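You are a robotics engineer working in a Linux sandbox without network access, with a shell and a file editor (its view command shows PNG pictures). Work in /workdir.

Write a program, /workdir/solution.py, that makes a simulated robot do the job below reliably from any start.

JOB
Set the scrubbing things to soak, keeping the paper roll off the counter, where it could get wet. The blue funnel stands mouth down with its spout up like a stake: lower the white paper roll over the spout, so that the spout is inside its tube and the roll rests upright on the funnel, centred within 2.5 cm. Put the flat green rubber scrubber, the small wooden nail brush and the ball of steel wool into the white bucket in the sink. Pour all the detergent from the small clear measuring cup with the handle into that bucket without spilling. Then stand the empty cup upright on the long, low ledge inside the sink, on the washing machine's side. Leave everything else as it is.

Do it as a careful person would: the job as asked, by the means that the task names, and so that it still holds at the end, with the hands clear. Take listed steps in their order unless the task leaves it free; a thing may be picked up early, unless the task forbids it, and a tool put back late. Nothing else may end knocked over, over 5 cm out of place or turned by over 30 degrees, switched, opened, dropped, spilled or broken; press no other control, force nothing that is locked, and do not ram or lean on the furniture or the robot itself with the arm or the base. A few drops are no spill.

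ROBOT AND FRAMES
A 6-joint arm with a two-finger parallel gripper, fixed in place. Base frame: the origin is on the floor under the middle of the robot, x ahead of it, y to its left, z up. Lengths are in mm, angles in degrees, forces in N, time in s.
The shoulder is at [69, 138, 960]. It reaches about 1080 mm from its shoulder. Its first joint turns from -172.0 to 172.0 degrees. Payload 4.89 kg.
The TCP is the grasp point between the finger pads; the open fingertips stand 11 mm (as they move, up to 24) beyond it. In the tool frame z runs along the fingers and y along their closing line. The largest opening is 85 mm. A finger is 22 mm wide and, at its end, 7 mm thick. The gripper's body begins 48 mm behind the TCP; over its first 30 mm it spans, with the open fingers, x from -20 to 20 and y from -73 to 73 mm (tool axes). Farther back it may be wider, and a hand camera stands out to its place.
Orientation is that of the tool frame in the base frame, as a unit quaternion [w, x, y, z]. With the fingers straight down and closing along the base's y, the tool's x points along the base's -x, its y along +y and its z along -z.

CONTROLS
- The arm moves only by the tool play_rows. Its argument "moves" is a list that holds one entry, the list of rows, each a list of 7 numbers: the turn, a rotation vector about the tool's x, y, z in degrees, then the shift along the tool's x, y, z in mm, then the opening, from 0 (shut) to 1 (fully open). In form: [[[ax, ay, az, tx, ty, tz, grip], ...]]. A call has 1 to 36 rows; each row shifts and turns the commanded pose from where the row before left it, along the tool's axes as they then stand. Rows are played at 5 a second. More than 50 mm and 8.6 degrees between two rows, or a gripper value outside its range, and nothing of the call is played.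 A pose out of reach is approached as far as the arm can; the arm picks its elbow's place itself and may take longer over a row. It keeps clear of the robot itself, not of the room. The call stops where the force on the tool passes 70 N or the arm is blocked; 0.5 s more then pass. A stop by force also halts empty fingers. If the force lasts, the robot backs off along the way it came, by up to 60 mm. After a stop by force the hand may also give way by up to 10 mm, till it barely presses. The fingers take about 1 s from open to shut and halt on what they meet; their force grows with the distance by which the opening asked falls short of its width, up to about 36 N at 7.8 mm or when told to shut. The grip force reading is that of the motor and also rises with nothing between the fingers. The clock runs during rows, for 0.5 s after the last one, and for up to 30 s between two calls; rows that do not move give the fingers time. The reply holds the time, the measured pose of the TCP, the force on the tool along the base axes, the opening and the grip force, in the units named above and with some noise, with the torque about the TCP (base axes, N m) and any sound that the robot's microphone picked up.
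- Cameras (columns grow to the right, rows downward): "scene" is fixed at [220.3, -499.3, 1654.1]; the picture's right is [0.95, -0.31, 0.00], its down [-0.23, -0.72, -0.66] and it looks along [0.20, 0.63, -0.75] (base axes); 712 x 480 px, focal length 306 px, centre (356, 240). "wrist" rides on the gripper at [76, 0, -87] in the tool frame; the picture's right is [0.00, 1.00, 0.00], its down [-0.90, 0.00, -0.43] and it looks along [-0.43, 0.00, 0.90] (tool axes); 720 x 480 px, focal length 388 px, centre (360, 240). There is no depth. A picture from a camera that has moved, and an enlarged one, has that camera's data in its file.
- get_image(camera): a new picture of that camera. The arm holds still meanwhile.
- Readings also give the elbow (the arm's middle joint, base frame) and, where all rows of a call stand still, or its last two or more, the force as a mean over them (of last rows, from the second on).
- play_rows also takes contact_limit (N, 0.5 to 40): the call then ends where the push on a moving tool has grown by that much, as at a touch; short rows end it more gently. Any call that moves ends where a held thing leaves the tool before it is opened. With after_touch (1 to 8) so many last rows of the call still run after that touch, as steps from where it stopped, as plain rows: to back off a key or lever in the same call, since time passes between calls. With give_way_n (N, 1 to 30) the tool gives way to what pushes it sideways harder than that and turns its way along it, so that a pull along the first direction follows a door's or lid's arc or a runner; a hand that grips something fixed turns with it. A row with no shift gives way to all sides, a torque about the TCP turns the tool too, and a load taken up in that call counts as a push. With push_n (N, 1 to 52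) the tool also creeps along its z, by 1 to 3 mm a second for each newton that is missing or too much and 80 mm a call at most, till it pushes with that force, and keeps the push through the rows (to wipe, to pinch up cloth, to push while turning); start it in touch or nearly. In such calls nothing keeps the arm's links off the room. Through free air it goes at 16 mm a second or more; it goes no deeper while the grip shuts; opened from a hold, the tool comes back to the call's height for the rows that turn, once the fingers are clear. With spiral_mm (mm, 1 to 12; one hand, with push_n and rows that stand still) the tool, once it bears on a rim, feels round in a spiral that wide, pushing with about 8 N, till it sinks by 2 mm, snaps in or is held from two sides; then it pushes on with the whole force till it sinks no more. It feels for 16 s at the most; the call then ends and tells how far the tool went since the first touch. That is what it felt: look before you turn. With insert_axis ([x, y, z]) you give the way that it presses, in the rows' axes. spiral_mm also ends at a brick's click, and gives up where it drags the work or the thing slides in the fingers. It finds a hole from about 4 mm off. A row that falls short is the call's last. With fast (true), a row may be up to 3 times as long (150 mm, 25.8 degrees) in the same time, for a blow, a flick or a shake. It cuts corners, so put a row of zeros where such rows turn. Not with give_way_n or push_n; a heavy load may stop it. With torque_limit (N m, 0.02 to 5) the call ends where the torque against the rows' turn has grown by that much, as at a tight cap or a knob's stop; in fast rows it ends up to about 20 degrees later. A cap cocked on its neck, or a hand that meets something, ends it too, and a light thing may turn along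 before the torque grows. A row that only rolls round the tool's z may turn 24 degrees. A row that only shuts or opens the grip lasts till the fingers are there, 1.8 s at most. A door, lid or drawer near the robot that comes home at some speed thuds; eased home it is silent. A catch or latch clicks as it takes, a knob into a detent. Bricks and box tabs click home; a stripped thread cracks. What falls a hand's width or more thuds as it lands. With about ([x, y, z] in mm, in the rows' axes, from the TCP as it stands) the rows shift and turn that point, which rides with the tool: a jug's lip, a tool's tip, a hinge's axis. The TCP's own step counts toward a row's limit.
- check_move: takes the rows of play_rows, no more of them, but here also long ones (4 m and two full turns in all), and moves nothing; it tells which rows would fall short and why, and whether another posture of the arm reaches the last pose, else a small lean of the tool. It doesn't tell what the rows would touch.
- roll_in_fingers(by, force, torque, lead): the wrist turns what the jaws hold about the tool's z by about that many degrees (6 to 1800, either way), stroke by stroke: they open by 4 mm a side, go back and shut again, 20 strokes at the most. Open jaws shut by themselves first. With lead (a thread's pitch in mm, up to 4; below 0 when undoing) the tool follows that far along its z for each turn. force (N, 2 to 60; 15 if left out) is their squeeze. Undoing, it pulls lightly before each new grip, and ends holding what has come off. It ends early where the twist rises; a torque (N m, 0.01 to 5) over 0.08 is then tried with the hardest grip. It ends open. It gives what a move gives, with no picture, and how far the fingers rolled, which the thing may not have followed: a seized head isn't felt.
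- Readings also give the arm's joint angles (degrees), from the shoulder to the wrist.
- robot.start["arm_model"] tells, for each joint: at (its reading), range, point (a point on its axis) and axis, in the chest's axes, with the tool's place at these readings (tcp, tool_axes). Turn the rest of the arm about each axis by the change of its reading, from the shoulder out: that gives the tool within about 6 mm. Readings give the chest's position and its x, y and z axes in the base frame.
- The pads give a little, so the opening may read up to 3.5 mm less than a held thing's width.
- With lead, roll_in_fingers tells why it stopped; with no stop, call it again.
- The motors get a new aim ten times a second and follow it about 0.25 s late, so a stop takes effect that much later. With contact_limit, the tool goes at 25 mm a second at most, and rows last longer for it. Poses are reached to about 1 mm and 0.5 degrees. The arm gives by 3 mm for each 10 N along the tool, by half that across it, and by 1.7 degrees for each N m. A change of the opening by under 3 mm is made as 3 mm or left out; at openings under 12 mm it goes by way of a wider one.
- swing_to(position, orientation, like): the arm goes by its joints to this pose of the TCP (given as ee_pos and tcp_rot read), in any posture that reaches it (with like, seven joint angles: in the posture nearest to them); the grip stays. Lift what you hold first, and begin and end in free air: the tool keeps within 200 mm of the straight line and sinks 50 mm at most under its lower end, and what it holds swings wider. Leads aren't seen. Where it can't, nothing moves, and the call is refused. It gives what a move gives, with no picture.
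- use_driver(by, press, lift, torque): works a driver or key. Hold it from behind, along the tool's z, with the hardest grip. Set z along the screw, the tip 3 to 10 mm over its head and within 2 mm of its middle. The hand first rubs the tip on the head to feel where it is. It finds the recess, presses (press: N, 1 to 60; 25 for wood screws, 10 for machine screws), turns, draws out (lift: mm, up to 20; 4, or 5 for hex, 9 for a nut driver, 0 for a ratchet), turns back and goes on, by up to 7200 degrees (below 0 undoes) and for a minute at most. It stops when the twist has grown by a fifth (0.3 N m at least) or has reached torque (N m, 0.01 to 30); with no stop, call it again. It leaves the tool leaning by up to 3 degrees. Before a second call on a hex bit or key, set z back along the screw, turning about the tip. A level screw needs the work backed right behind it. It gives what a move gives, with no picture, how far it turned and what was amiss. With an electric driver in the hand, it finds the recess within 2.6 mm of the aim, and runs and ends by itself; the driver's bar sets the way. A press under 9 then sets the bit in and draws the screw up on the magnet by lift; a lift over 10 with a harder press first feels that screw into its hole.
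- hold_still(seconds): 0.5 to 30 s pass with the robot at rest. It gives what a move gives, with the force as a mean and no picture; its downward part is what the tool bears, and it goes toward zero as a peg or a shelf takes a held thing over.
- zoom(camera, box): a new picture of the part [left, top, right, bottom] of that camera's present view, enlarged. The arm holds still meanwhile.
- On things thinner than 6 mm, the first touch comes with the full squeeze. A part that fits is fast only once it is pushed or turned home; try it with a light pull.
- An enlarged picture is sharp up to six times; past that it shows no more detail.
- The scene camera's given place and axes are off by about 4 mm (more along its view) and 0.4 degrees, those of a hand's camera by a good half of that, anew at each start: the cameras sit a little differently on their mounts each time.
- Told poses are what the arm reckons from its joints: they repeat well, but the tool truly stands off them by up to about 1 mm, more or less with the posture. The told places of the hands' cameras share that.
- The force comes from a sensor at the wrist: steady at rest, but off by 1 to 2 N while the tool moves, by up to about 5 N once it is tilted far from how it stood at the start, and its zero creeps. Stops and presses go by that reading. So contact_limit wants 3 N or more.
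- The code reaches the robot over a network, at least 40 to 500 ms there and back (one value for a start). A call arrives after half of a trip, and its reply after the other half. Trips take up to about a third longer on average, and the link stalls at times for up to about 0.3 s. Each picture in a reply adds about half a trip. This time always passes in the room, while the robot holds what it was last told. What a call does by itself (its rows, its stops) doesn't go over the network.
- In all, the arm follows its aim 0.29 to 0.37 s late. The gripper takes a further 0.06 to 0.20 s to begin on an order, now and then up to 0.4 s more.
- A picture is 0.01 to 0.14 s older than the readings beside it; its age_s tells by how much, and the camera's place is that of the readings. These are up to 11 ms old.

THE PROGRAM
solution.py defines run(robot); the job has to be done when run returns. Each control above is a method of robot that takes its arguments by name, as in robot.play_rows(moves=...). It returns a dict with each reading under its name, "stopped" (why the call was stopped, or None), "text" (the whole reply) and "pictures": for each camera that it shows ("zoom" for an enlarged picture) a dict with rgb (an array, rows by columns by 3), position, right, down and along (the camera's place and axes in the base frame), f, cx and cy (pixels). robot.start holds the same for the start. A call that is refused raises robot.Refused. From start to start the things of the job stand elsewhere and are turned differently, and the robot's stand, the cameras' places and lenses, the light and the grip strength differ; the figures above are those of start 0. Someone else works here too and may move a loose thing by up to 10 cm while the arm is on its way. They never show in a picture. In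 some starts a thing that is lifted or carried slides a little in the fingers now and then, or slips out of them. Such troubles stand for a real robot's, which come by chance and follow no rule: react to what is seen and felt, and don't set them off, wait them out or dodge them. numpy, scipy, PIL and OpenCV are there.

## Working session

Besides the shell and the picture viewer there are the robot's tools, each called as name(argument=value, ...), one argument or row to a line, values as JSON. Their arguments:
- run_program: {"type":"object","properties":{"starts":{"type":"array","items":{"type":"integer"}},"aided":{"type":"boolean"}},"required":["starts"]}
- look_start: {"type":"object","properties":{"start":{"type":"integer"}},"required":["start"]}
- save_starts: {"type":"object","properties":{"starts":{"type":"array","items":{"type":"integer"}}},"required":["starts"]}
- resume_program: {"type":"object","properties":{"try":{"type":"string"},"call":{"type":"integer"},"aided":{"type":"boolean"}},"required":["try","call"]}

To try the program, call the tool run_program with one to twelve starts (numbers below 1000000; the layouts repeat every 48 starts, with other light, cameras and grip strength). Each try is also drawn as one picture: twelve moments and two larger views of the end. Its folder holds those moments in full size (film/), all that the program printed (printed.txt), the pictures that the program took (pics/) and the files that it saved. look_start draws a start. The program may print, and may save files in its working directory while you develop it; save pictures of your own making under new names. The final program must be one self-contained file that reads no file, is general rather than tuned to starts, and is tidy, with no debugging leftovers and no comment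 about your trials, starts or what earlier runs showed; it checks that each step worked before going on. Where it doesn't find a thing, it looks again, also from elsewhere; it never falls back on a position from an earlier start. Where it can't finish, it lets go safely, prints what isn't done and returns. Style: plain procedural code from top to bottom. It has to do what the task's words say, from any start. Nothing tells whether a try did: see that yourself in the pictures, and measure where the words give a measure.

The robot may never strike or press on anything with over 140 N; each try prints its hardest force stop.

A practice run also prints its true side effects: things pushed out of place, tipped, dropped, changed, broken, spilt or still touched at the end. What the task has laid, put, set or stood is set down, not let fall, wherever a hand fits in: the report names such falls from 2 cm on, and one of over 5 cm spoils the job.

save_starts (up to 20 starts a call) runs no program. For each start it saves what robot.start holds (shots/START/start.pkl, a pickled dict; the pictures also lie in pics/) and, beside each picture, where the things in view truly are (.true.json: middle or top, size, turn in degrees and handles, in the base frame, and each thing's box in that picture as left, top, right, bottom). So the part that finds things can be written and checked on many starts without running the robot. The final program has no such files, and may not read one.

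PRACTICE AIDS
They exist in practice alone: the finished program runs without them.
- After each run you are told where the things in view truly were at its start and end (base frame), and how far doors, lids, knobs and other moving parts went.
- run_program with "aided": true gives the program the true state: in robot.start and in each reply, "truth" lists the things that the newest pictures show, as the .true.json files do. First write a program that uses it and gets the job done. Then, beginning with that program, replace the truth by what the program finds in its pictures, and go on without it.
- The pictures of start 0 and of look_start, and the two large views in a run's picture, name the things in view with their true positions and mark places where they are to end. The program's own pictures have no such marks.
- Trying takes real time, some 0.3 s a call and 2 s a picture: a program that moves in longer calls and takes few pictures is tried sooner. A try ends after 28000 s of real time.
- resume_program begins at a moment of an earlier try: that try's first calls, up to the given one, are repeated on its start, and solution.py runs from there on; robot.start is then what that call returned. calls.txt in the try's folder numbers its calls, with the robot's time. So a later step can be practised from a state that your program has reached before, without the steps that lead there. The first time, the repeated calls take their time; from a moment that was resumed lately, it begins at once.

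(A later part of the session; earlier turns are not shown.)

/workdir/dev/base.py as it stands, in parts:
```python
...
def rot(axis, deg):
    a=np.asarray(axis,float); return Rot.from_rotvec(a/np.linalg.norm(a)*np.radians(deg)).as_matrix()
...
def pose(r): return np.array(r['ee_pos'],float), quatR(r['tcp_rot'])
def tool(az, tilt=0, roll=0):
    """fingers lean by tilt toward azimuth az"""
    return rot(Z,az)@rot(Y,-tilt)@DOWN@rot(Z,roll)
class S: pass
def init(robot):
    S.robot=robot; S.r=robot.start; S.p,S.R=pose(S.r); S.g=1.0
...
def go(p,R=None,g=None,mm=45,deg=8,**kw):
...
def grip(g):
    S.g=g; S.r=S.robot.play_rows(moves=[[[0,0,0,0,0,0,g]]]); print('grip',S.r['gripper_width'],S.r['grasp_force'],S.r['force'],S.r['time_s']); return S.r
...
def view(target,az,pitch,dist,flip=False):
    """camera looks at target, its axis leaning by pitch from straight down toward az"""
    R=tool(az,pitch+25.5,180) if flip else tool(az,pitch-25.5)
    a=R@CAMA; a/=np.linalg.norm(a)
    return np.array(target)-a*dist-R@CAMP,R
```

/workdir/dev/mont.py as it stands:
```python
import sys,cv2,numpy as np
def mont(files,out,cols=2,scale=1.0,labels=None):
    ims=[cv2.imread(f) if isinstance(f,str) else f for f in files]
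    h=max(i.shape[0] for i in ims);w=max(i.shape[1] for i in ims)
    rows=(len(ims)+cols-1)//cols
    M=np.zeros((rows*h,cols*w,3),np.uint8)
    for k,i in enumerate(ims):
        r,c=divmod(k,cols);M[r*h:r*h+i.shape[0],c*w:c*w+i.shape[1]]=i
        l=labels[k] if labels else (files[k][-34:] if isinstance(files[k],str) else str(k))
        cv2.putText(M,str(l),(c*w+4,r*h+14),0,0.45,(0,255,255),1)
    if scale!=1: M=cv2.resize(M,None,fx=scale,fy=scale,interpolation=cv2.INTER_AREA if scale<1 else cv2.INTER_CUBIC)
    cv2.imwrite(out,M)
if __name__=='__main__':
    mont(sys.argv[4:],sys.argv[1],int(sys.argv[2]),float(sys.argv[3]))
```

run_program(
  starts=[0],
  aided=true,
)

```text
start 0: the program ran to its end; ended at 20 s after 26 calls; force stops 0; side effects: none; picture: runs/004_start0/film.png
truly, at the start (base frame, mm): kitchen roll middle [451.0, -331.0, 1029.0], turned 13.0 degrees; funnel middle [608.0, -354.0, 976.0], turned -3.0 degrees; silicone scrubber middle [885.0, 294.0, 935.0], turned -90.0 degrees; bucket middle [653.0, 108.0, 751.0], turned -84.0 degrees; nail brush middle [430.0, 361.0, 931.0], turned -171.0 degrees; steel scourer middle [572.0, 378.0, 931.0], turned 60.0 degrees; measuring cup middle [707.0, 420.0, 957.0], turned -13.0 degrees; sink ledge top [600.0, -208.0, 828.0], turned -90.0 degrees
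truly, at the end (base frame, mm): kitchen roll middle [451.0, -331.0, 1029.0], turned 13.0 degrees; funnel middle [608.0, -354.0, 976.0], turned -3.0 degrees; silicone scrubber middle [885.0, 294.0, 935.0], turned -90.0 degrees; bucket middle [653.0, 108.0, 751.0], turned -84.0 degrees; nail brush middle [430.0, 361.0, 931.0], turned -171.0 degrees; steel scourer middle [572.0, 378.0, 931.0], turned 60.0 degrees; sink ledge top [600.0, -208.0, 828.0], turned -90.0 degrees; soil level dial middle [581.0, -554.0, 1024.0], turned to 76.0 degrees (shut 0.0, open 114.0)
truly, parts that move: swivel spout turns from -35 (shut) to 60 (open) degrees: 35.5 at the start, 35.5 to 35.5 on the way, 35.5 at the end; hot tap handle turns from 0 (shut) to 80 (open) degrees: 0 at the start, 0 to 0 on the way, 0 at the end; cold tap handle turns from 0 (shut) to 80 (open) degrees: 0 at the start, 0 to 0 on the way, 0 at the end; bucket handle turns from 0 (shut) to 164 (open) degrees: -0 at the start, -0 to -0 on the way, -0 at the end; castile soap pump slides from 0 (shut) to 9 (open) mm: -0 at the start, -0 to -0 on the way, -0 at the end; hand soap pump slides from 0 (shut) to 9 (open) mm: -0 at the start, -0 to -0 on the way, -0 at the end; soil level dial turns from 0 (shut) to 114 (open) degrees: 76 at the start, 76 to 76 on the way, 76 at the end
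z of: [180.0, -170.0]
chest position: [-0.2, -0.1, 959.9]
chest axes: [[1.0, 0.0, 0.0], [0.0, 1.0, 0.0], [0.0, 0.0, 1.0]]
go [ 671.   80. 1329.] err 130.1 12.4 t 3.1 stop None F [0.7, 0.7, 0.6] w 85.1 [-5.2, 30.6, 0.0, 4.7, 22.2, 91.2, -5.0] []
go [ 612.  280. 1259.] err 0.6 0.3 t 5.2 stop None F [1.8, 0.9, 1.5] w 85.1 [13.1, 33.2, 0.0, 25.6, 43.5, 86.8, 12.7] []
go [ 629.  392. 1133.] err 1.3 0.2 t 6.8 stop None F [-0.2, 0.2, 1.0] w 85.1 [23.5, 20.3, 0.0, 70.1, 99.8, 90.5, 3.4] []
{'position': array([ 544.7,  361.6, 1206.8]), 'right': array([-0.344 ,  0.9389,  0.0015]), 'down': array([0.7688, 0.2808, 0.5746]), 'along': array([ 0.5391,  0.1988, -0.8185]), 'f': 1550.1, 'cx': 360.0, 'cy': 240.0, 'age_s': 0.036, 'rgb': (480, 720, 3)}
go [ 819.  282. 1114.] err 1.7 0.2 t 8.8 stop None F [-0.6, 0.9, 0.2] w 85.1 [10.8, 43.7, 0.0, 34.4, 82.8, 89.9, 0.9] []
{'position': array([ 736.2,  267.9, 1194.6]), 'right': array([-0.1727,  0.9849,  0.0024]), 'down': array([0.852 , 0.1481, 0.5022]), 'along': array([ 0.4942,  0.0889, -0.8648]), 'f': 1550.1, 'cx': 360.0, 'cy': 240.0, 'age_s': 0.025, 'rgb': (480, 720, 3)}
go [ 498.  370. 1121.] err 1.1 0.2 t 11.4 stop None F [1.3, 0.9, 1.9] w 85.1 [25.0, 17.2, 0.0, 70.6, 73.0, 86.0, 14.6] []
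{'position': array([ 448.4,  362.7, 1225.6]), 'right': array([-0.172 ,  0.9851, -0.0015]), 'down': array([0.9701, 0.1697, 0.1736]), 'along': array([ 0.1713,  0.0284, -0.9848]), 'f': 775.0, 'cx': 360.0, 'cy': 240.0, 'age_s': 0.024, 'rgb': (480, 720, 3)}
go [ 681.   80. 1255.] err 0.5 0.4 t 14.2 stop None F [-0.4, -0.2, 0.3] w 85.1 [-5.4, 13.0, 0.0, 61.5, 83.7, 89.0, -5.3] []
go [ 600. -150. 1308.] err 1.9 0.3 t 16.3 stop None F [0.6, 0.6, 1.1] w 85.1 [-26.5, 26.0, 0.0, 29.2, 41.5, 96.7, -25.6] []
go [ 517. -321. 1333.] err 1.6 0.2 t 18.1 stop None F [1.0, 0.4, 1.1] w 85.1 [-47.9, 19.4, 0.0, 36.1, 50.7, 92.6, -27.6] []
{'position': array([ 452.8, -296.8, 1426.9]), 'right': array([ 0.3451,  0.9386, -0.0023]), 'down': array([ 0.8824, -0.3235,  0.3417]), 'along': array([ 0.3199, -0.1199, -0.9398]), 'f': 1550.1, 'cx': 360.0, 'cy': 240.0, 'age_s': 0.041, 'rgb': (480, 720, 3)}
go [ 435. -322. 1334.] err 1.4 0.3 t 19.5 stop None F [0.7, 0.5, 0.8] w 85.1 [-54.3, 12.5, 0.0, 44.5, 47.4, 94.2, -23.7] []
{'position': array([ 383.2, -290.7, 1433.6]), 'right': array([ 0.5043,  0.8635, -0.0011]), 'down': array([ 0.8342, -0.4868,  0.259 ]), 'along': array([ 0.2231, -0.1316, -0.9658]), 'f': 1550.1, 'cx': 360.0, 'cy': 240.0, 'age_s': 0.04, 'rgb': (480, 720, 3)}
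```

```bash
cd /workdir; ls runs/004_start0 runs/004_start0/pics; head -30 runs/004_start0/printed.txt | cut -c1-250; P=runs/004_start0/pics; python3 dev/mont.py tmp/m.png 2 1 $(ls $P/*wrist.png | sed -n '2p;4p;8p;9p')
```

```text
runs/004_start0:
calls.txt
film
film.png
pics
printed.txt
solution.py

runs/004_start0/pics:
000_scene.json
000_scene.png
000_wrist.json
000_wrist.png
002_wrist.json
002_wrist.png
004_wrist.json
004_wrist.png
007_wrist.json
007_wrist.png
009_wrist.json
009_wrist.png
010_zoom.json
010_zoom.png
012_wrist.json
012_wrist.png
013_zoom.json
013_zoom.png
016_wrist.json
016_wrist.png
017_zoom.json
017_zoom.png
019_wrist.json
019_wrist.png
021_wrist.json
021_wrist.png
024_wrist.json
024_wrist.png
025_zoom.json
025_zoom.png
027_wrist.json
027_wrist.png
028_zoom.json
028_zoom.png
029_zoom.json
029_zoom.png
time_s: 0.0
ee_pos: [371.7, 113.7, 1310.9]
tcp_rot: [0.0, 0.001, 1.0, 0.002]
force: [0.0, 0.0, 0.0]
wrist_torque: [0.0, 0.0, 0.0]
gripper_width: 85.1
grasp_force: 0.0
joint angles: [-3.9, -19.1, 0.0, 79.9, 60.8, 89.8, -3.8]
elbow: [-78.0, 15.9, 1361.9]
chest position: [-0.2, -0.1, 959.9]
chest axes: [[1.0, -0.0002, 0.0], [0.0002, 1.0, 0.0], [0.0, 0.0, 1.0]]
go [ 586.   80. 1407.] err 38.2 2.6 t 2.1 stop None F [-0.1, 0.9, 1.8] w 85.1 [-5.1, 30.9, 0.0, 3.2, 21.3, 91.2, -4.9] []
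time_s: 2.1
ee_pos: [551.8, 86.0, 1391.0]
tcp_rot: [-0.112, 0.0, 0.994, -0.001]
force: [-0.1, 0.9, 1.8]
wrist_torque: [-0.16, -0.08, 0.03]
gripper_width: 85.1
grasp_force: 0.2
joint angles: [-5.1, 30.9, 0.0, 3.2, 21.3, 91.2, -4.9]
elbow: [277.8, -12.0, 1325.0]
out of reach, approached as far as the arm can: row 6 (row 6: joint 3 at its end (1 is at the shoulder); short by 38.0 mm and 3.0 degrees)
joints allow a turn about the tool's z of: [180.0, -170.0]
chest position: [-0.2, -0.1, 959.9]
chest axes: [[1.0, 0.0, 0.0], [0.0, 1.0, 0.0], [0.0, 0.0, 1.0]]
go [ 671.   80. 1329.] err 130.1 12.4 t 3.1 stop None F [0.7, 0.7, 0.6] w 85.1 [-5.2, 30.6, 0.0, 4.7, 22.2, 91.2, -5.0] []
go [ 612.  280. 1259.] err 0.6 0.3 t 5.2 stop None F [1.8, 0.9, 1.5] w 85.1 [13.1, 33.2, 0.0, 25.6, 43.5, 86.8, 12.7] []
go [ 629.  392. 1133.] err 1.3 0.2 t 6.8 stop None F [-0.2, 0.2, 1.0] w 85.1 [23.5, 20.3, 0.0, 70.1, 99.8, 90.5, 3.4] []
{'position': array([ 544.7,  361.6, 1206.8]), 'right': array([-0.344 ,  0.9389,  0.0015]), 'down': array([0.7688, 0.2808, 0.5746]), 'along': array([ 0.5391,  0.1988, -0.8185]), 'f': 1550.1, 'cx': 360.0, 'cy': 240.0, 'age_s': 0.036, 'rgb': (480, 720, 
go [ 819.  282. 1114.] err 1.7 0.2 t 8.8 stop None F [-0.6, 0.9, 0.2] w 85.1 [10.8, 43.7, 0.0, 34.4, 82.8, 89.9, 0.9] []
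```

View /workdir/tmp/m.png

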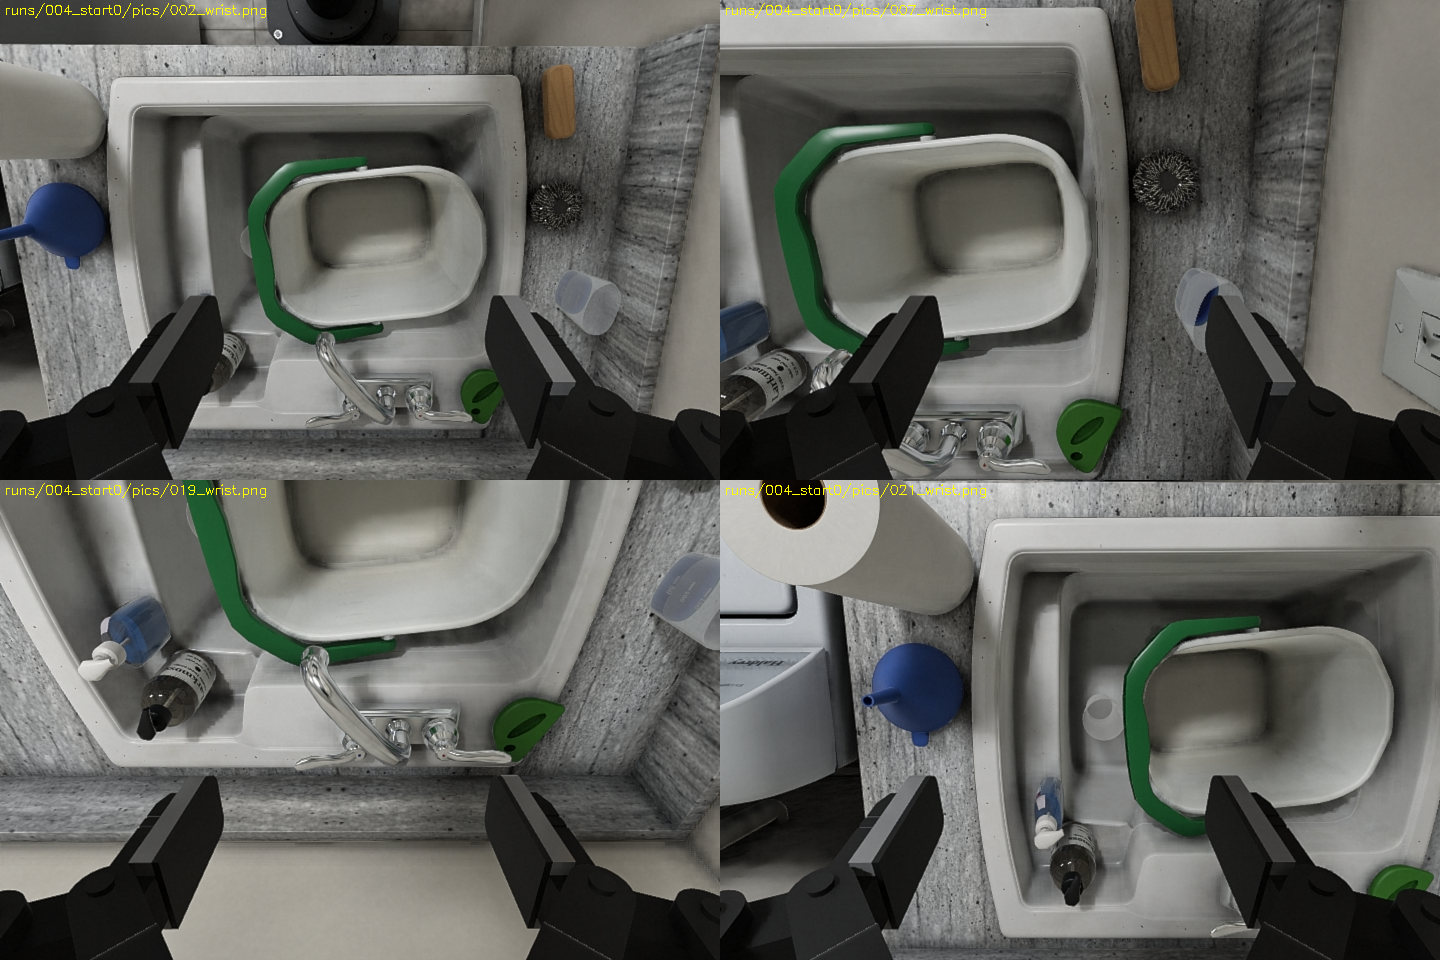

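```bash
cd /workdir; P=runs/004_start0/pics; python3 dev/mont.py tmp/m.png 2 1 $P/*zoom.png
```

```text
(no output)
```

View /workdir/tmp/m.png

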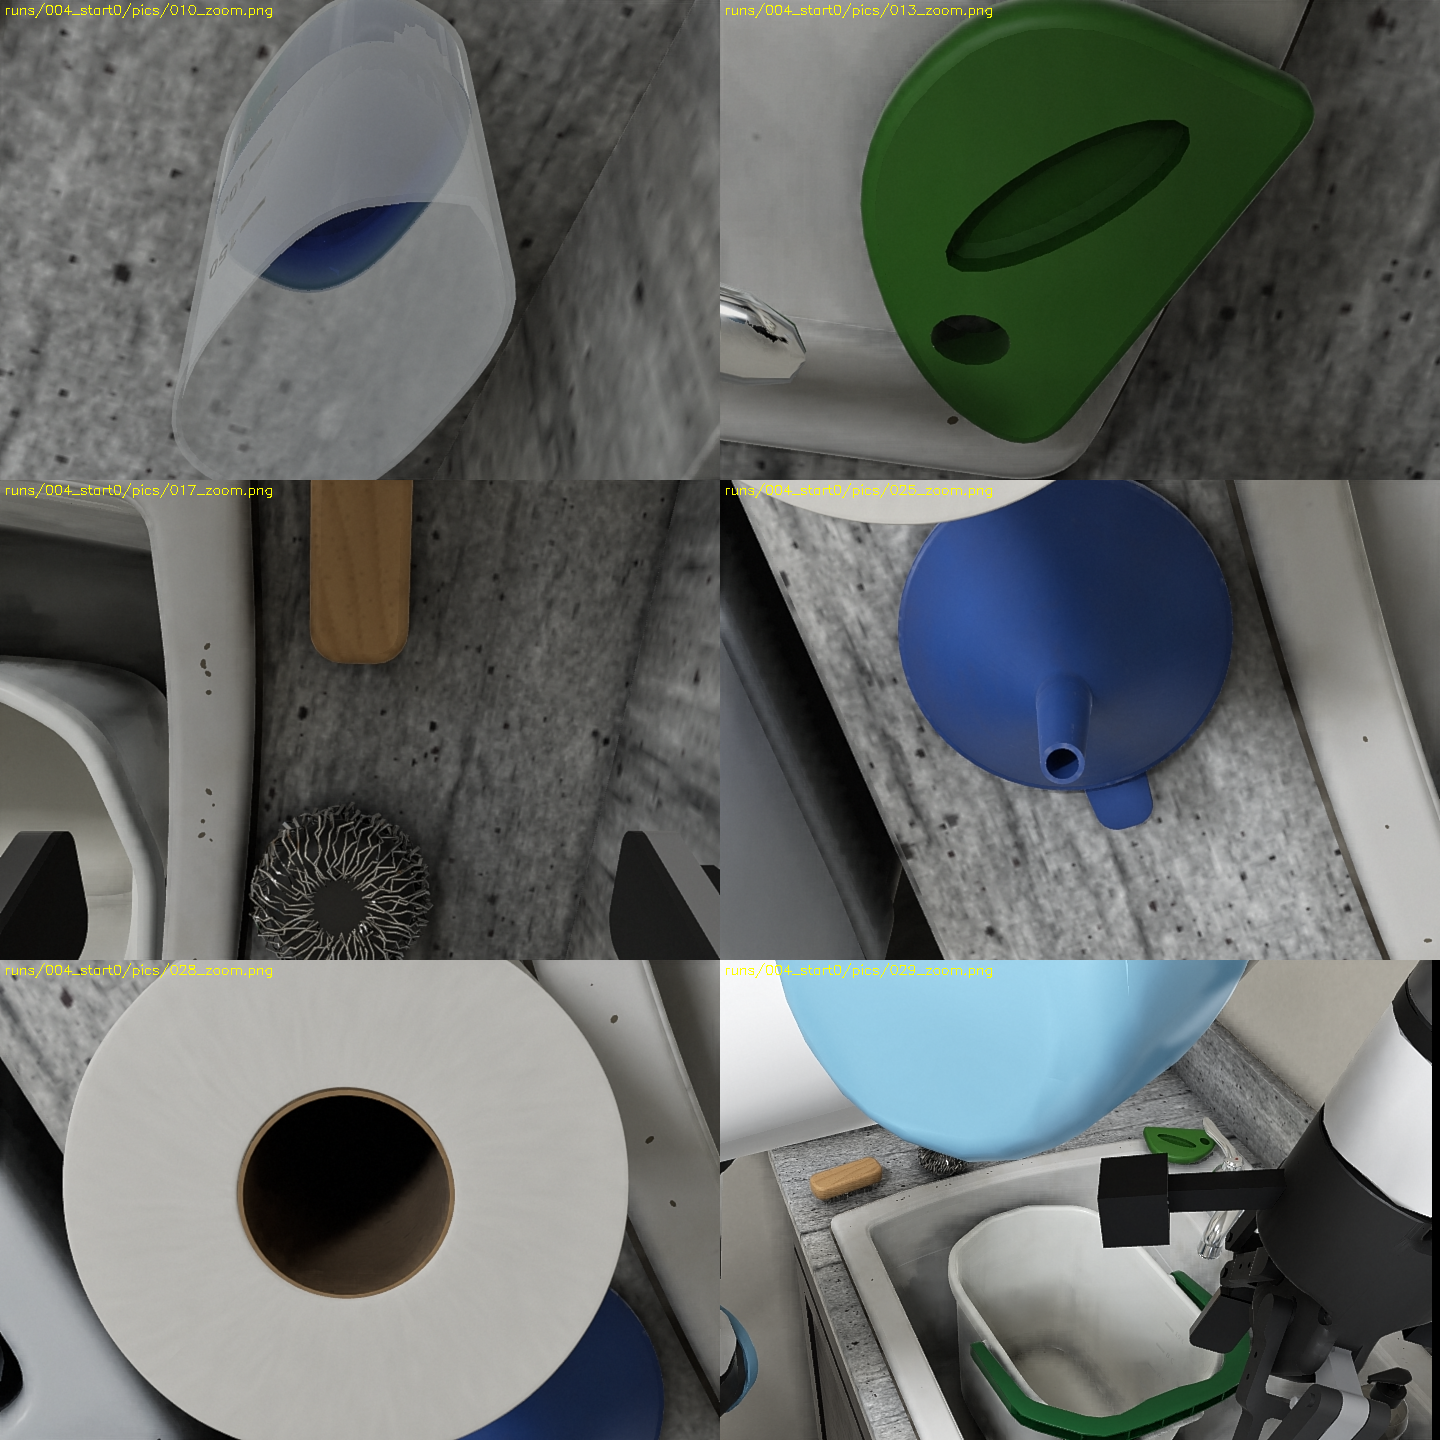

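```bash
cd /workdir; cat dev/base.py > solution.py; cat >> solution.py <<'E'
def run(robot):
    init(robot)
    def shot(t,az,pitch,dist,flip=False,zoom=None,full=False):
        go(*view(t,az,pitch,dist,flip))
        if full: r=robot.get_image(camera='wrist')
        if zoom: r=robot.zoom(camera='wrist',box=zoom)
    B=[240,160,480,320]
    go([550,250,1250])
    shot([707,420,960],0,0,300,zoom=B)
    shot([707,420,960],0,35,300,zoom=B)
    shot([707,420,960],0,65,300,zoom=B,full=True)
    shot([707,420,960],40,65,300,zoom=B,full=True)
    shot([707,420,960],77,60,300,zoom=B,full=True)
    shot([707,420,960],77,30,300,zoom=B)
    shot([885,294,935],0,60,300,zoom=B,full=True)
    shot([885,294,935],0,15,250,zoom=B,full=True)
    shot([500,370,930],70,60,300,zoom=[180,120,540,360],full=True)
    go([550,100,1300],tool(0))
    shot([700,-200,900],-40,45,450,full=True)
    shot([600,-208,828],-80,30,400,full=True)
    shot([600,-208,828],0,0,400,full=True)
    shot([650,108,750],0,0,500,full=True)
    go([550,0,1350],tool(0))
    go([550,-300,1350],tool(-20))
    shot([608,-354,976],0,20,450,zoom=B,full=True)
    go([700,-300,1350],tool(-20,45))
    r=robot.get_image(camera='wrist')
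    r=robot.get_image(camera='scene')
E

```

```text
(no output)
```

run_program(
  starts=[0],
)

```text
start 0: the program ran to its end; ended at 43 s after 42 calls; force stops 0; side effects: none; picture: runs/005_start0/film.png
truly, at the start (base frame, mm): kitchen roll middle [451.0, -331.0, 1029.0], turned 13.0 degrees; funnel middle [608.0, -354.0, 976.0], turned -3.0 degrees; silicone scrubber middle [885.0, 294.0, 935.0], turned -90.0 degrees; bucket middle [653.0, 108.0, 751.0], turned -84.0 degrees; nail brush middle [430.0, 361.0, 931.0], turned -171.0 degrees; steel scourer middle [572.0, 378.0, 931.0], turned 60.0 degrees; measuring cup middle [707.0, 420.0, 957.0], turned -13.0 degrees; sink ledge top [600.0, -208.0, 828.0], turned -90.0 degrees
truly, at the end (base frame, mm): kitchen roll middle [451.0, -331.0, 1029.0], turned 13.0 degrees; funnel middle [608.0, -354.0, 976.0], turned -3.0 degrees; bucket middle [653.0, 108.0, 751.0], turned -84.0 degrees; sink ledge top [600.0, -208.0, 828.0], turned -90.0 degrees; hand soap pump middle [775.0, -186.0, 976.0], slid to -0.0 (shut 0.0, open 9.0); castile soap pump middle [846.0, -154.0, 980.0], slid to -0.0 (shut 0.0, open 9.0); soil level dial middle [581.0, -554.0, 1024.0], turned to 76.0 degrees (shut 0.0, open 114.0)
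truly, parts that move: swivel spout turns from -35 (shut) to 60 (open) degrees: 35.5 at the start, 35.5 to 35.5 on the way, 35.5 at the end; hot tap handle turns from 0 (shut) to 80 (open) degrees: 0 at the start, 0 to 0 on the way, 0 at the end; cold tap handle turns from 0 (shut) to 80 (open) degrees: 0 at the start, 0 to 0 on the way, 0 at the end; bucket handle turns from 0 (shut) to 164 (open) degrees: -0 at the start, -0 to -0 on the way, -0 at the end; hand soap pump slides from 0 (shut) to 9 (open) mm: -0 at the start, -0 to -0 on the way, -0 at the end; castile soap pump slides from 0 (shut) to 9 (open) mm: -0 at the start, -0 to -0 on the way, -0 at the end; soil level dial turns from 0 (shut) to 114 (open) degrees: 76 at the start, 76 to 76 on the way, 76 at the end; wash temperature dial turns from 0 (shut) to 114 (open) degrees: 76 at the start, 76 to 76 on the way, 76 at the end
go [ 550.  250. 1250.] err 0.8 0.3 t 1.9 stop None F [0.0, 1.1, 0.9] w 85.1 [13.0, 7.8, 0.0, 65.7, 73.4, 89.9, 13.1] []
go [ 738.  420. 1149.] err 98.2 9.4 t 3.9 stop None F [0.6, 1.3, 1.7] w 85.1 [17.9, 52.5, 0.0, 2.5, 39.6, 85.2, 17.3] []
go [ 624.  420. 1133.] err 22.0 6.3 t 5.6 stop None F [22.2, -50.6, 8.1] w 80.9 [24.0, 22.0, 0.0, 67.0, 98.1, 89.8, 28.4] []
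go [ 549.  420. 1068.] err 12.0 5.7 t 7.5 stop None F [0.5, -6.3, 3.9] w 84.3 [38.4, 12.1, 0.0, 106.4, 152.6, 114.1, 25.4] []
go [ 586.  319. 1068.] err 2.5 0.9 t 9.5 stop None F [0.3, -0.4, -1.2] w 85.1 [12.2, 2.7, 0.0, 115.8, 154.2, 73.7, -22.4] []
go [ 674.  276. 1081.] err 2.0 0.7 t 11.5 stop None F [0.7, 0.6, -0.9] w 85.1 [1.2, 14.6, 0.0, 91.1, 115.5, 57.3, -72.7] []
go [ 692.  354. 1139.] err 2.9 0.8 t 13.3 stop None F [0.2, 0.3, -0.2] w 85.1 [17.8, 29.9, 0.0, 53.3, 85.3, 86.8, -58.9] []
go [ 737.  294. 1056.] err 2.3 0.7 t 16.3 stop None F [-1.2, -0.3, -0.6] w 85.1 [16.4, 21.7, 0.0, 91.4, 146.2, 99.7, 13.4] []
go [ 879.  294. 1077.] err 32.2 10.0 t 18.3 stop None F [-0.5, 0.5, 1.1] w 85.1 [11.6, 61.1, 0.0, 6.4, 66.7, 90.7, 11.7] []
go [ 449.  231. 1051.] err 1.0 0.2 t 21.5 stop None F [0.0, -0.4, -0.1] w 85.1 [-5.4, -19.1, 0.0, 128.1, 119.1, 56.8, -72.4] []
go [ 550.  100. 1300.] err 1.2 0.3 t 24.4 stop None F [-0.5, 0.6, 0.5] w 85.1 [-4.1, 3.0, 0.0, 63.2, 66.2, 89.9, -3.9] []
go [ 533.  -60. 1162.] err 1.4 0.3 t 26.4 stop None F [-1.3, 1.4, 1.1] w 85.1 [-20.2, -13.3, 0.0, 105.4, 110.3, 96.5, 18.9] []
go [ 580.  -93. 1094.] err 1.3 0.2 t 28.5 stop None F [-0.2, 0.2, 1.0] w 85.1 [-23.1, 2.0, 0.0, 95.8, 100.2, 93.7, 56.7] []
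go [ 631. -208. 1117.] err 1.2 0.3 t 31.5 stop None F [0.5, 1.2, 1.1] w 85.1 [-28.1, 30.0, 0.0, 53.3, 60.2, 101.8, -25.8] []
go [ 681.  108. 1139.] err 0.7 0.3 t 34.1 stop None F [0.9, 1.1, 1.4] w 85.1 [-2.0, 36.4, 0.0, 39.0, 49.7, 91.0, -1.9] []
go [ 550.    0. 1350.] err 1.0 0.4 t 36.4 stop None F [-0.5, 0.1, 0.1] w 85.1 [-16.0, 5.5, 0.0, 52.1, 57.6, 89.7, -16.0] []
go [ 550. -300. 1350.] err 0.5 0.4 t 38.5 stop None F [-0.2, 0.9, 1.1] w 85.1 [-45.1, 19.7, 0.0, 34.0, 53.5, 89.7, -25.2] []
go [ 522. -354. 1305.] err 1.0 0.3 t 39.9 stop None F [0.4, 0.4, 0.8] w 85.1 [-49.0, 19.8, 0.0, 40.7, 56.8, 94.3, -48.7] []
go [ 700. -300. 1350.] err 1.2 0.1 t 42.3 stop None F [-2.5, 0.4, 0.2] w 85.1 [-41.2, 8.2, 0.0, 71.0, 122.2, 75.2, -15.3] []
```

```bash
cd /workdir; P=runs/005_start0/pics; ls $P | grep png | tr '\n' ' '; python3 dev/mont.py tmp/m.png 2 1 $(ls $P/*zoom.png | head -6)
```

```text
000_scene.png 000_wrist.png 003_zoom.png 006_zoom.png 008_wrist.png 009_zoom.png 011_wrist.png 012_zoom.png 015_wrist.png 016_zoom.png 018_zoom.png 020_wrist.png 021_zoom.png 024_wrist.png 025_zoom.png 027_wrist.png 028_zoom.png 032_wrist.png 034_wrist.png 037_wrist.png 039_wrist.png 044_wrist.png 045_zoom.png 047_wrist.png 048_scene.png 
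```

View /workdir/tmp/m.png

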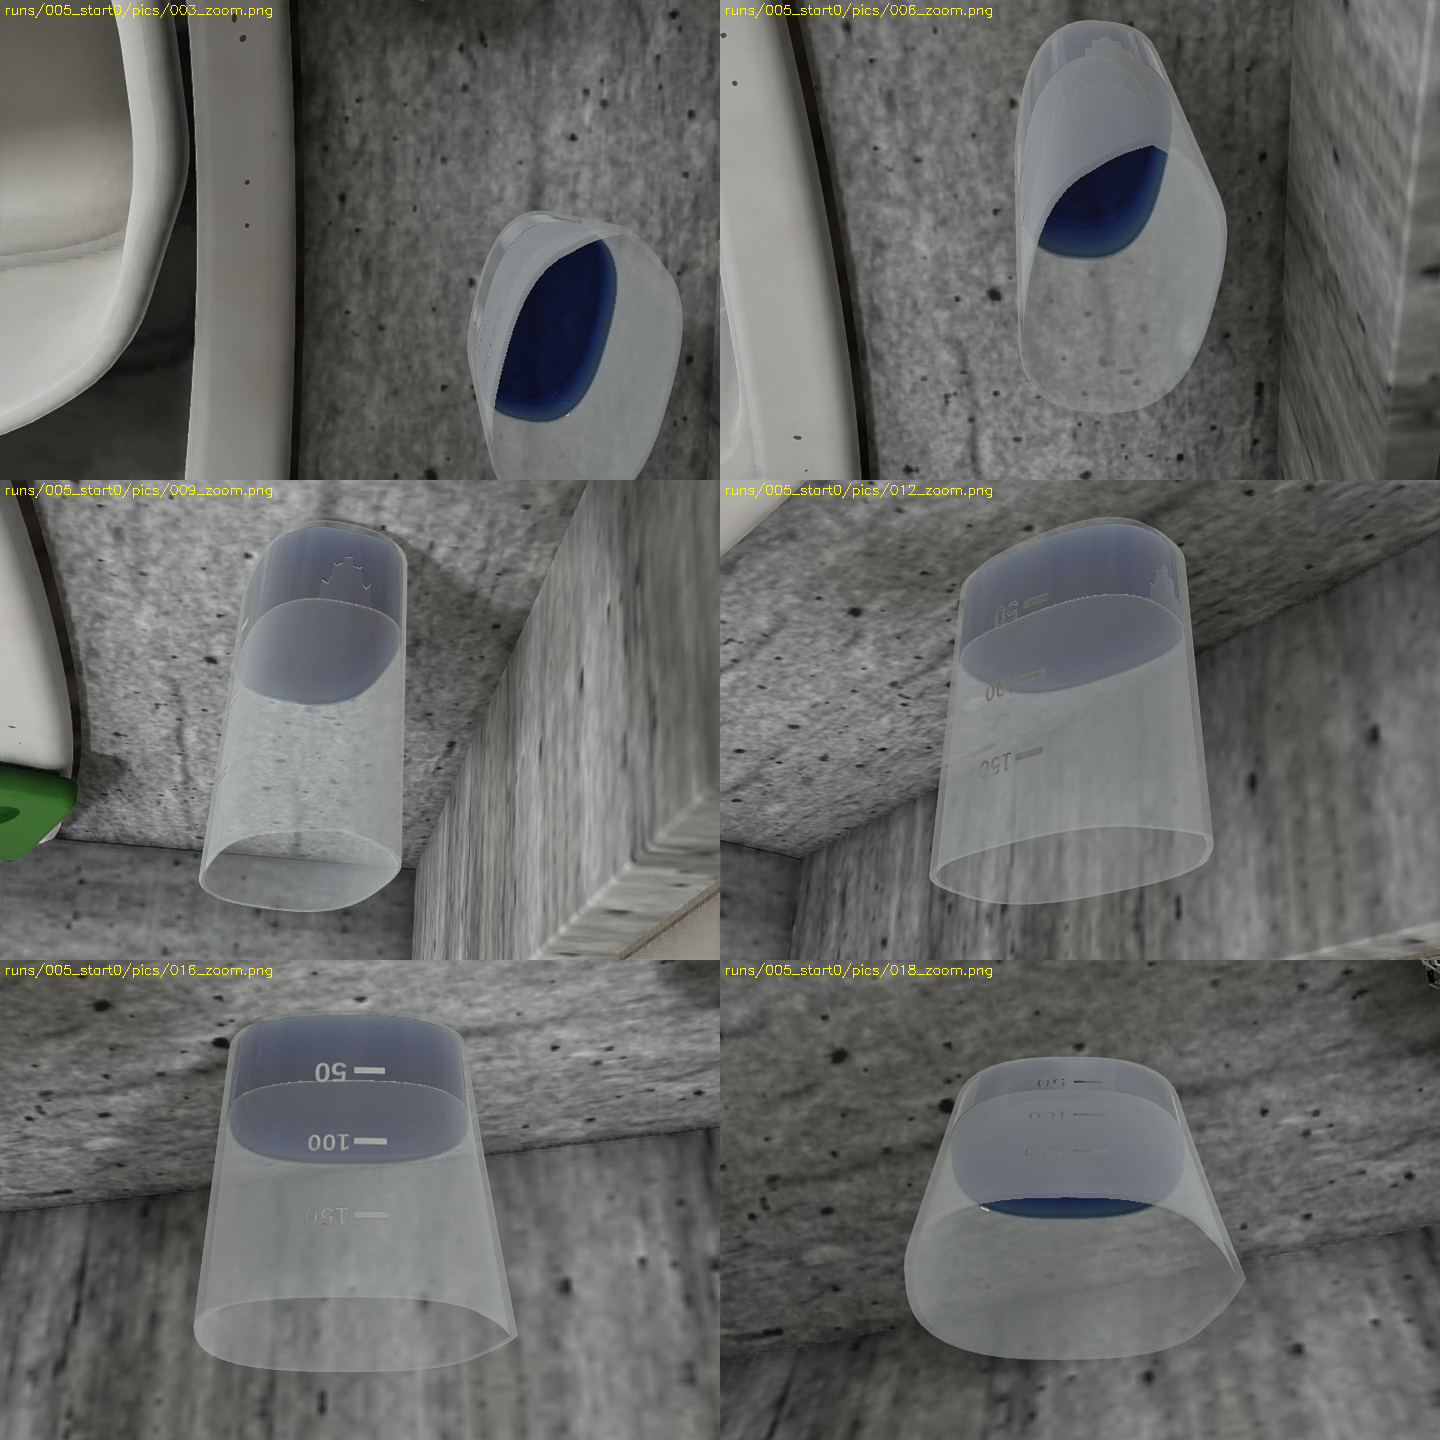

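```bash
cd /workdir; P=runs/005_start0/pics; python3 dev/mont.py tmp/m.png 2 1 $P/{020_wrist,021_zoom,028_zoom,032_wrist,034_wrist,037_wrist,047_wrist,048_scene}.png
```

```text
(no output)
```

View /workdir/tmp/m.png

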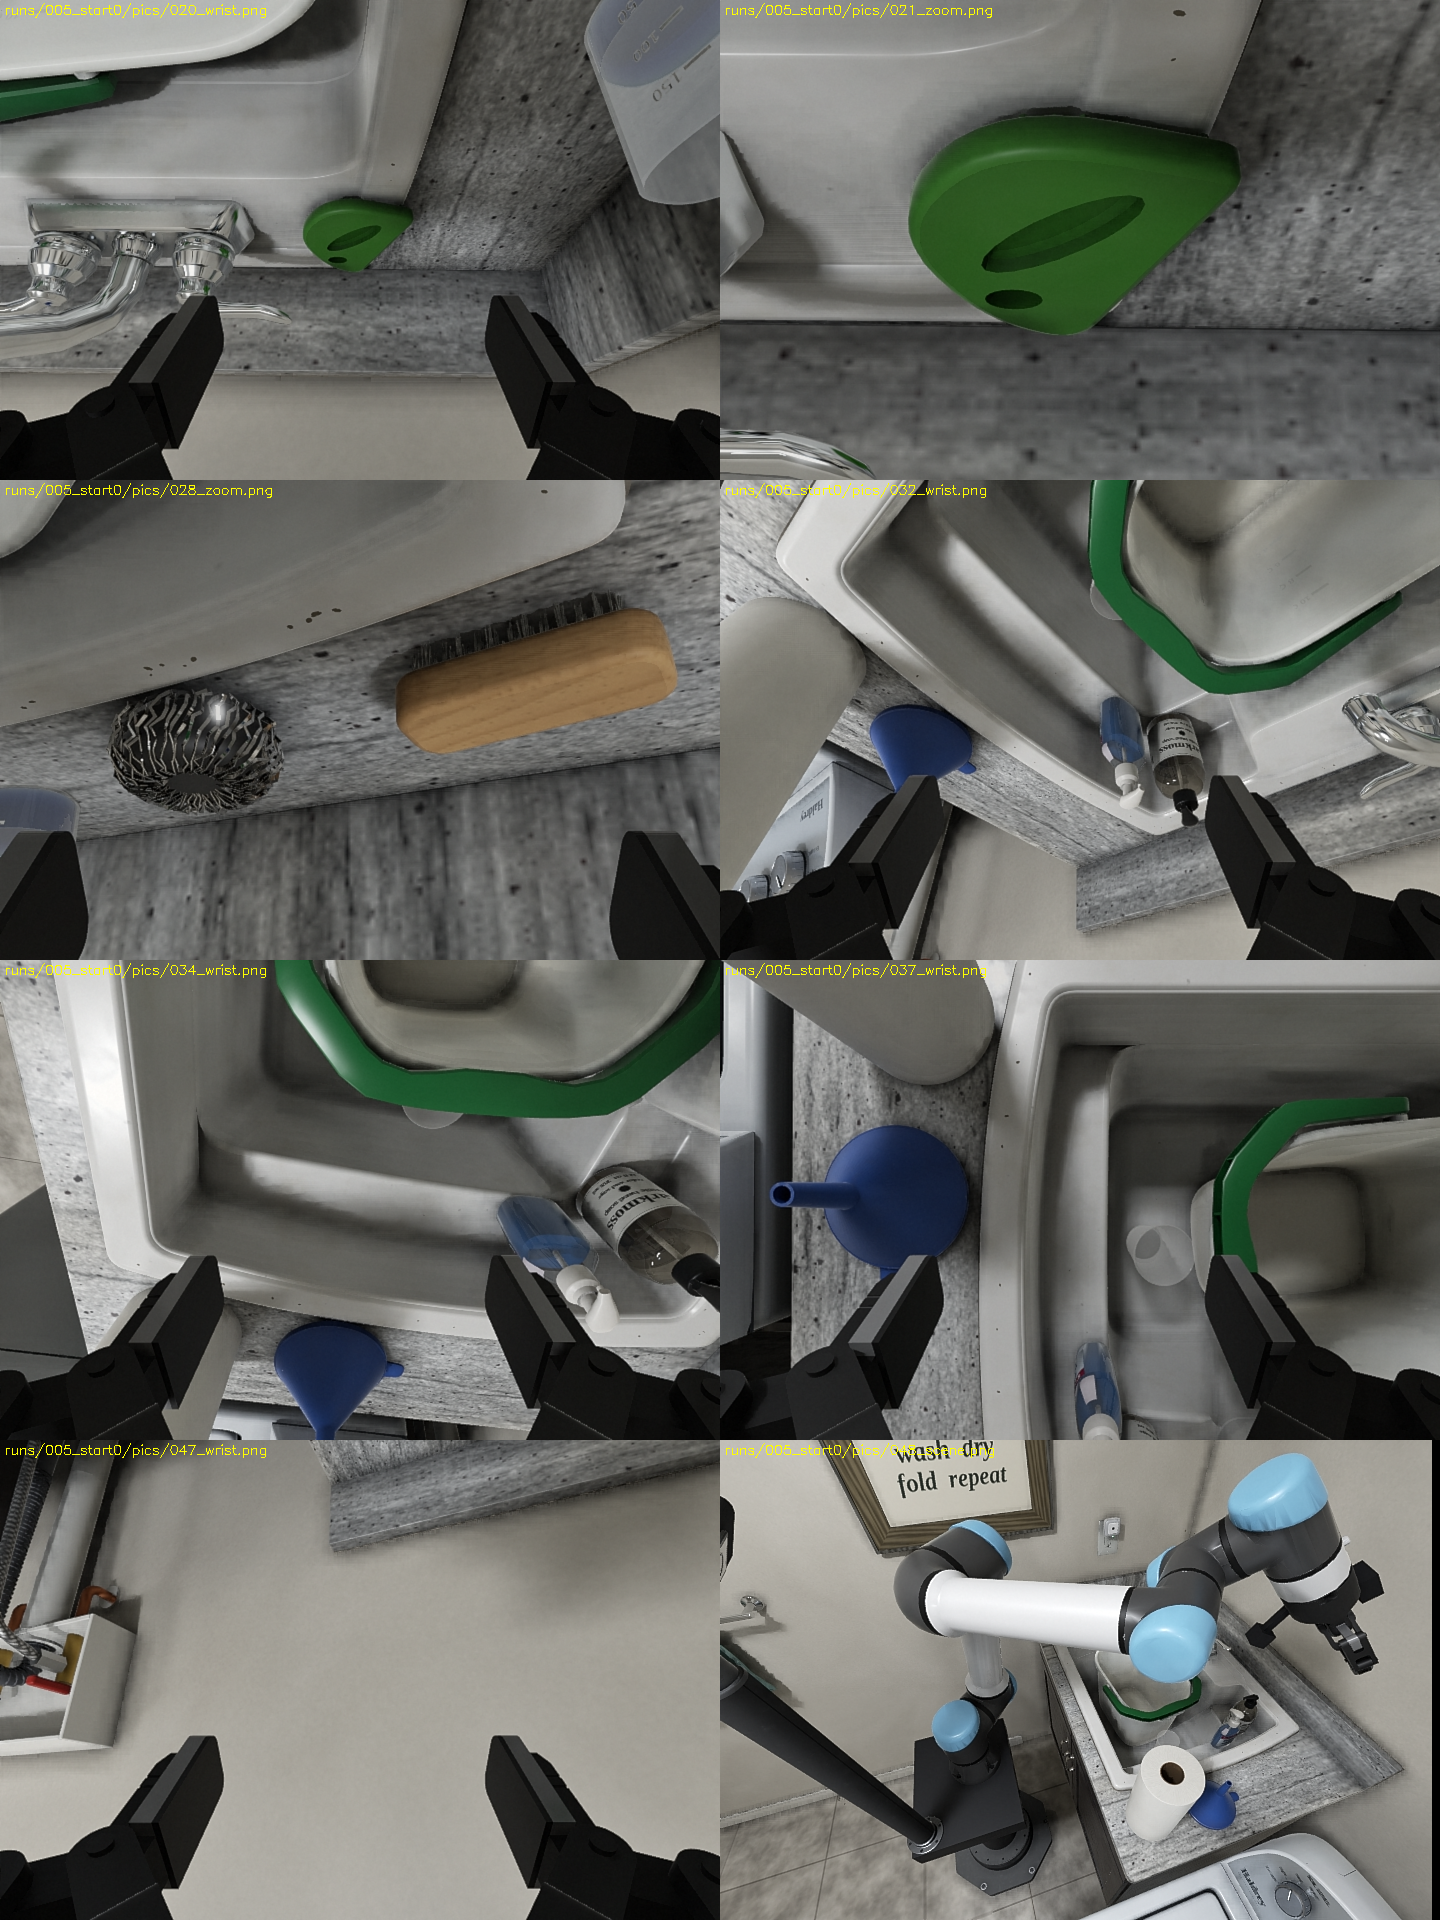

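```bash
cd /workdir; cat > dev/vis.py <<'E'
import json,cv2,numpy as np,sys
sys.path.insert(0,'/workdir/dev')
from mont import mont
def load(path):
    path=path[:-4] if path.endswith('.png') else path
    d=json.load(open(path+'.json')); d={k:(np.array(v) if isinstance(v,list) else v) for k,v in d.items()}
    d['rgb']=cv2.imread(path+'.png')[:,:,::-1].copy(); return d
def proj(c,P):
    d=np.asarray(P,float)-c['position']; z=d@c['along']
    return np.stack([c['cx']+c['f']*(d@c['right'])/z,c['cy']+c['f']*(d@c['down'])/z],-1)
def ray(c,u,v):
    d=c['along']+c['right']*(u-c['cx'])/c['f']+c['down']*(v-c['cy'])/c['f']; return d/np.linalg.norm(d)
def hit(c,u,v,val,ax=2):
    d=ray(c,u,v); return c['position']+d*(val-c['position'][ax])/d[ax]
def tri(obs):
    A=np.zeros((3,3));b=np.zeros(3)
    for c,u,v in obs:
        d=ray(c,u,v);M=np.eye(3)-np.outer(d,d);A+=M;b+=M@c['position']
    P=np.linalg.solve(A,b); return P,[np.round(proj(c,P)-[u,v],1).tolist() for c,u,v in obs]
def ortho(c,z,x0,x1,y0,y1,s=1.0,grid=50,off=(0,0)):
    """rows = x, cols = y"""
    xs=np.arange(x0,x1,1/s);ys=np.arange(y0,y1,1/s)
    P=np.stack(np.broadcast_arrays(xs[:,None]+off[0],ys[None,:]+off[1],z),-1)
    uv=(proj(c,P)-0.5).astype(np.float32)
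    im=cv2.remap(c['rgb'][:,:,::-1].copy(),uv[...,0],uv[...,1],cv2.INTER_CUBIC)
    if grid:
        for x in range(int(np.ceil(x0/grid))*grid,x1,grid):
            cv2.putText(im,str(x),(0,int((x-x0)*s)+4),0,0.4,(0,255,255),1)
            for y in range(int(np.ceil(y0/grid))*grid,y1,grid):
                cv2.drawMarker(im,(int((y-y0)*s),int((x-x0)*s)),(0,0,255),cv2.MARKER_CROSS,5,1)
        for y in range(int(np.ceil(y0/grid))*grid,y1,grid): cv2.putText(im,str(y),(int((y-y0)*s)-12,28),0,0.4,(0,255,255),1)
    return im
E
python3 - <<'E'
import sys; sys.path.insert(0,'dev')
from vis import *
c=load('runs/004_start0/pics/002_wrist')
cv2.imwrite('tmp/m.png',ortho(c,928,-280,460,-280,760,1.5,off=(600,-208)))
E
```

```text
(no output)
```

View /workdir/tmp/m.png

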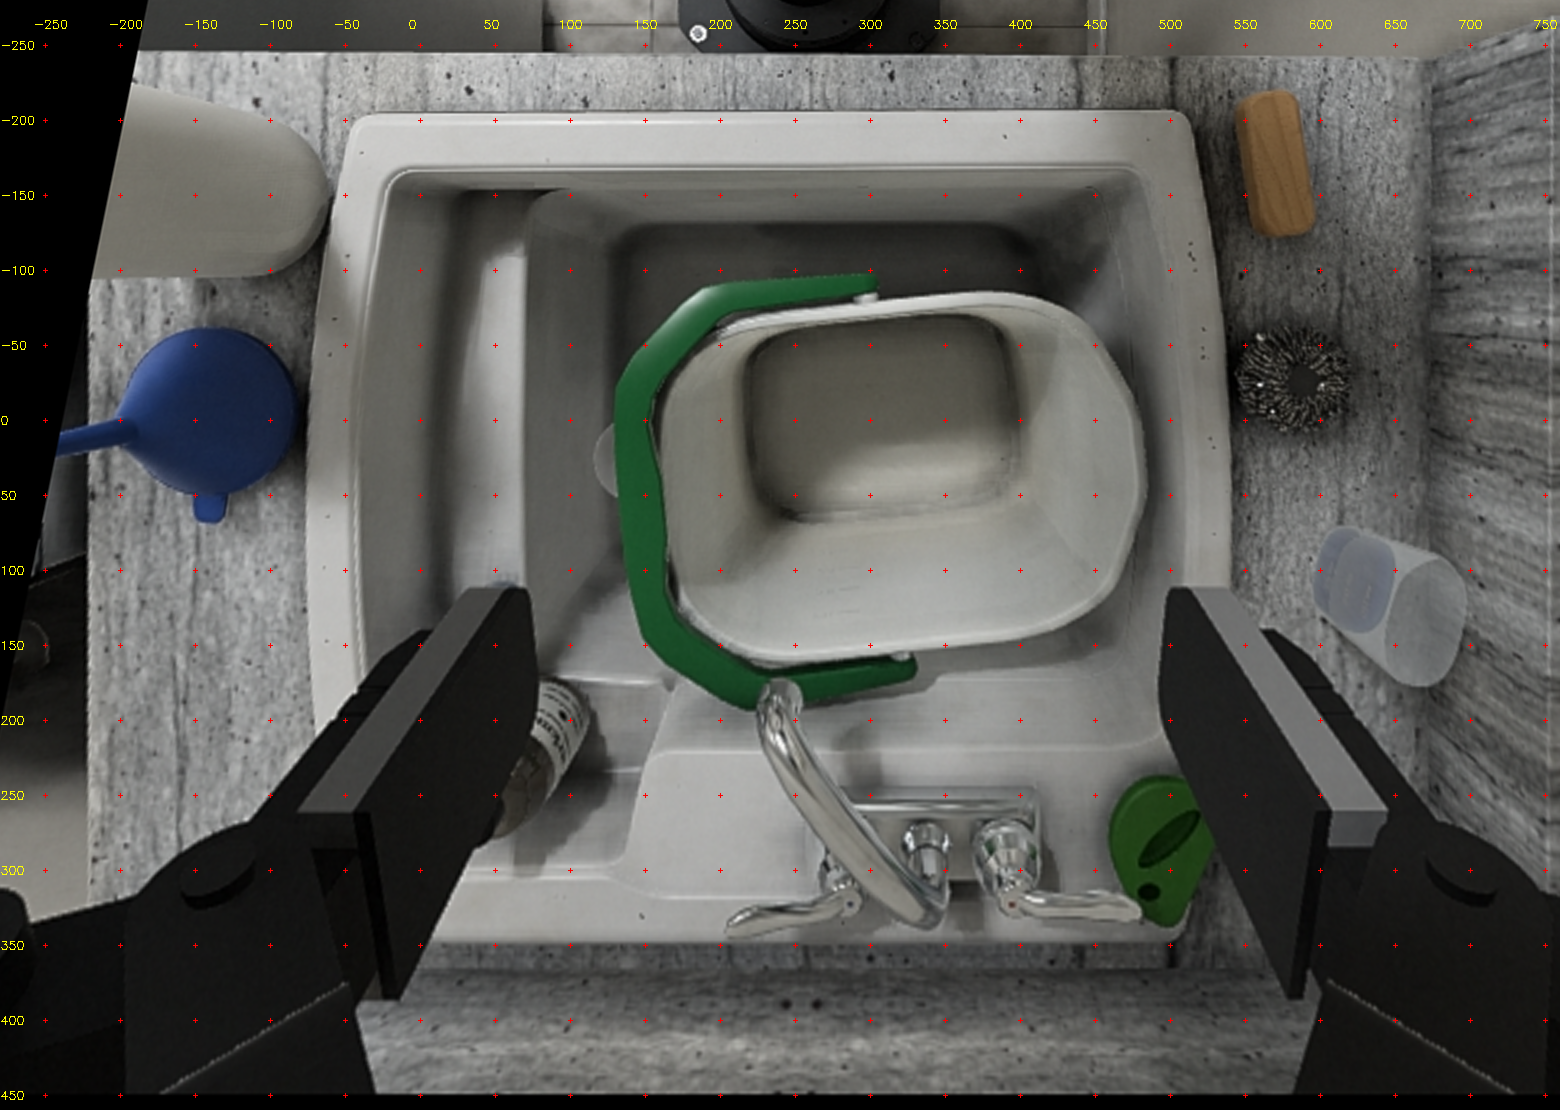

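```bash
cd /workdir; cat dev/base.py > solution.py; cat >> solution.py <<'E'
def run(robot):
    init(robot)
    c=robot.start['pictures']['scene']
    out=[]
    def shot():
        P=S.p-S.R[:,2]*110; d=P-c['position']; z=d@c['along']; u=c['cx']+c['f']*(d@c['right'])/z; v=c['cy']+c['f']*(d@c['down'])/z
        h=c['f']*190/z
        r=robot.zoom(camera='scene',box=[int(u-1.5*h),int(v-h),int(u+1.5*h),int(v+h)])
        out.append((pose(r),r['pictures']['zoom'],r['joint angles']))
    p=np.array([600,-100,1200.])
    a=p+[0,0,100]-c['position']; a/=np.linalg.norm(a)
    z=-Z+a*a[2]; z/=np.linalg.norm(z)
    # view along tool y
    y=a; x=np.cross(y,z); R=np.stack([x,y,z],1)
    go(p+[0,0,100],R); go(p,R); shot()
    go(p,R@rot(Z,-90)); shot()
    grip(0.5); shot(); grip(0.0); shot()
    go(p,R@rot(Z,90)); shot(); grip(1)
    pickle.dump(out,open('hand.pkl','wb'))
    go([550,100,1300],tool(0))
    for p,R in [([560,150,1250],tool(60,30)),([450,150,1250],tool(90,30)),([700,150,1200],tool(90,40)),([600,100,1100],tool(0,55)),([600,-50,1100],tool(25,55)),([600,250,1100],tool(-25,55)),([550,0,1300],tool(-50,30)),([650,0,1300],tool(-80,20)),([350,200,1300],tool(110,35))]:
        go(p,R); robot.get_image(camera='wrist')
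E

```

```text
(no output)
```

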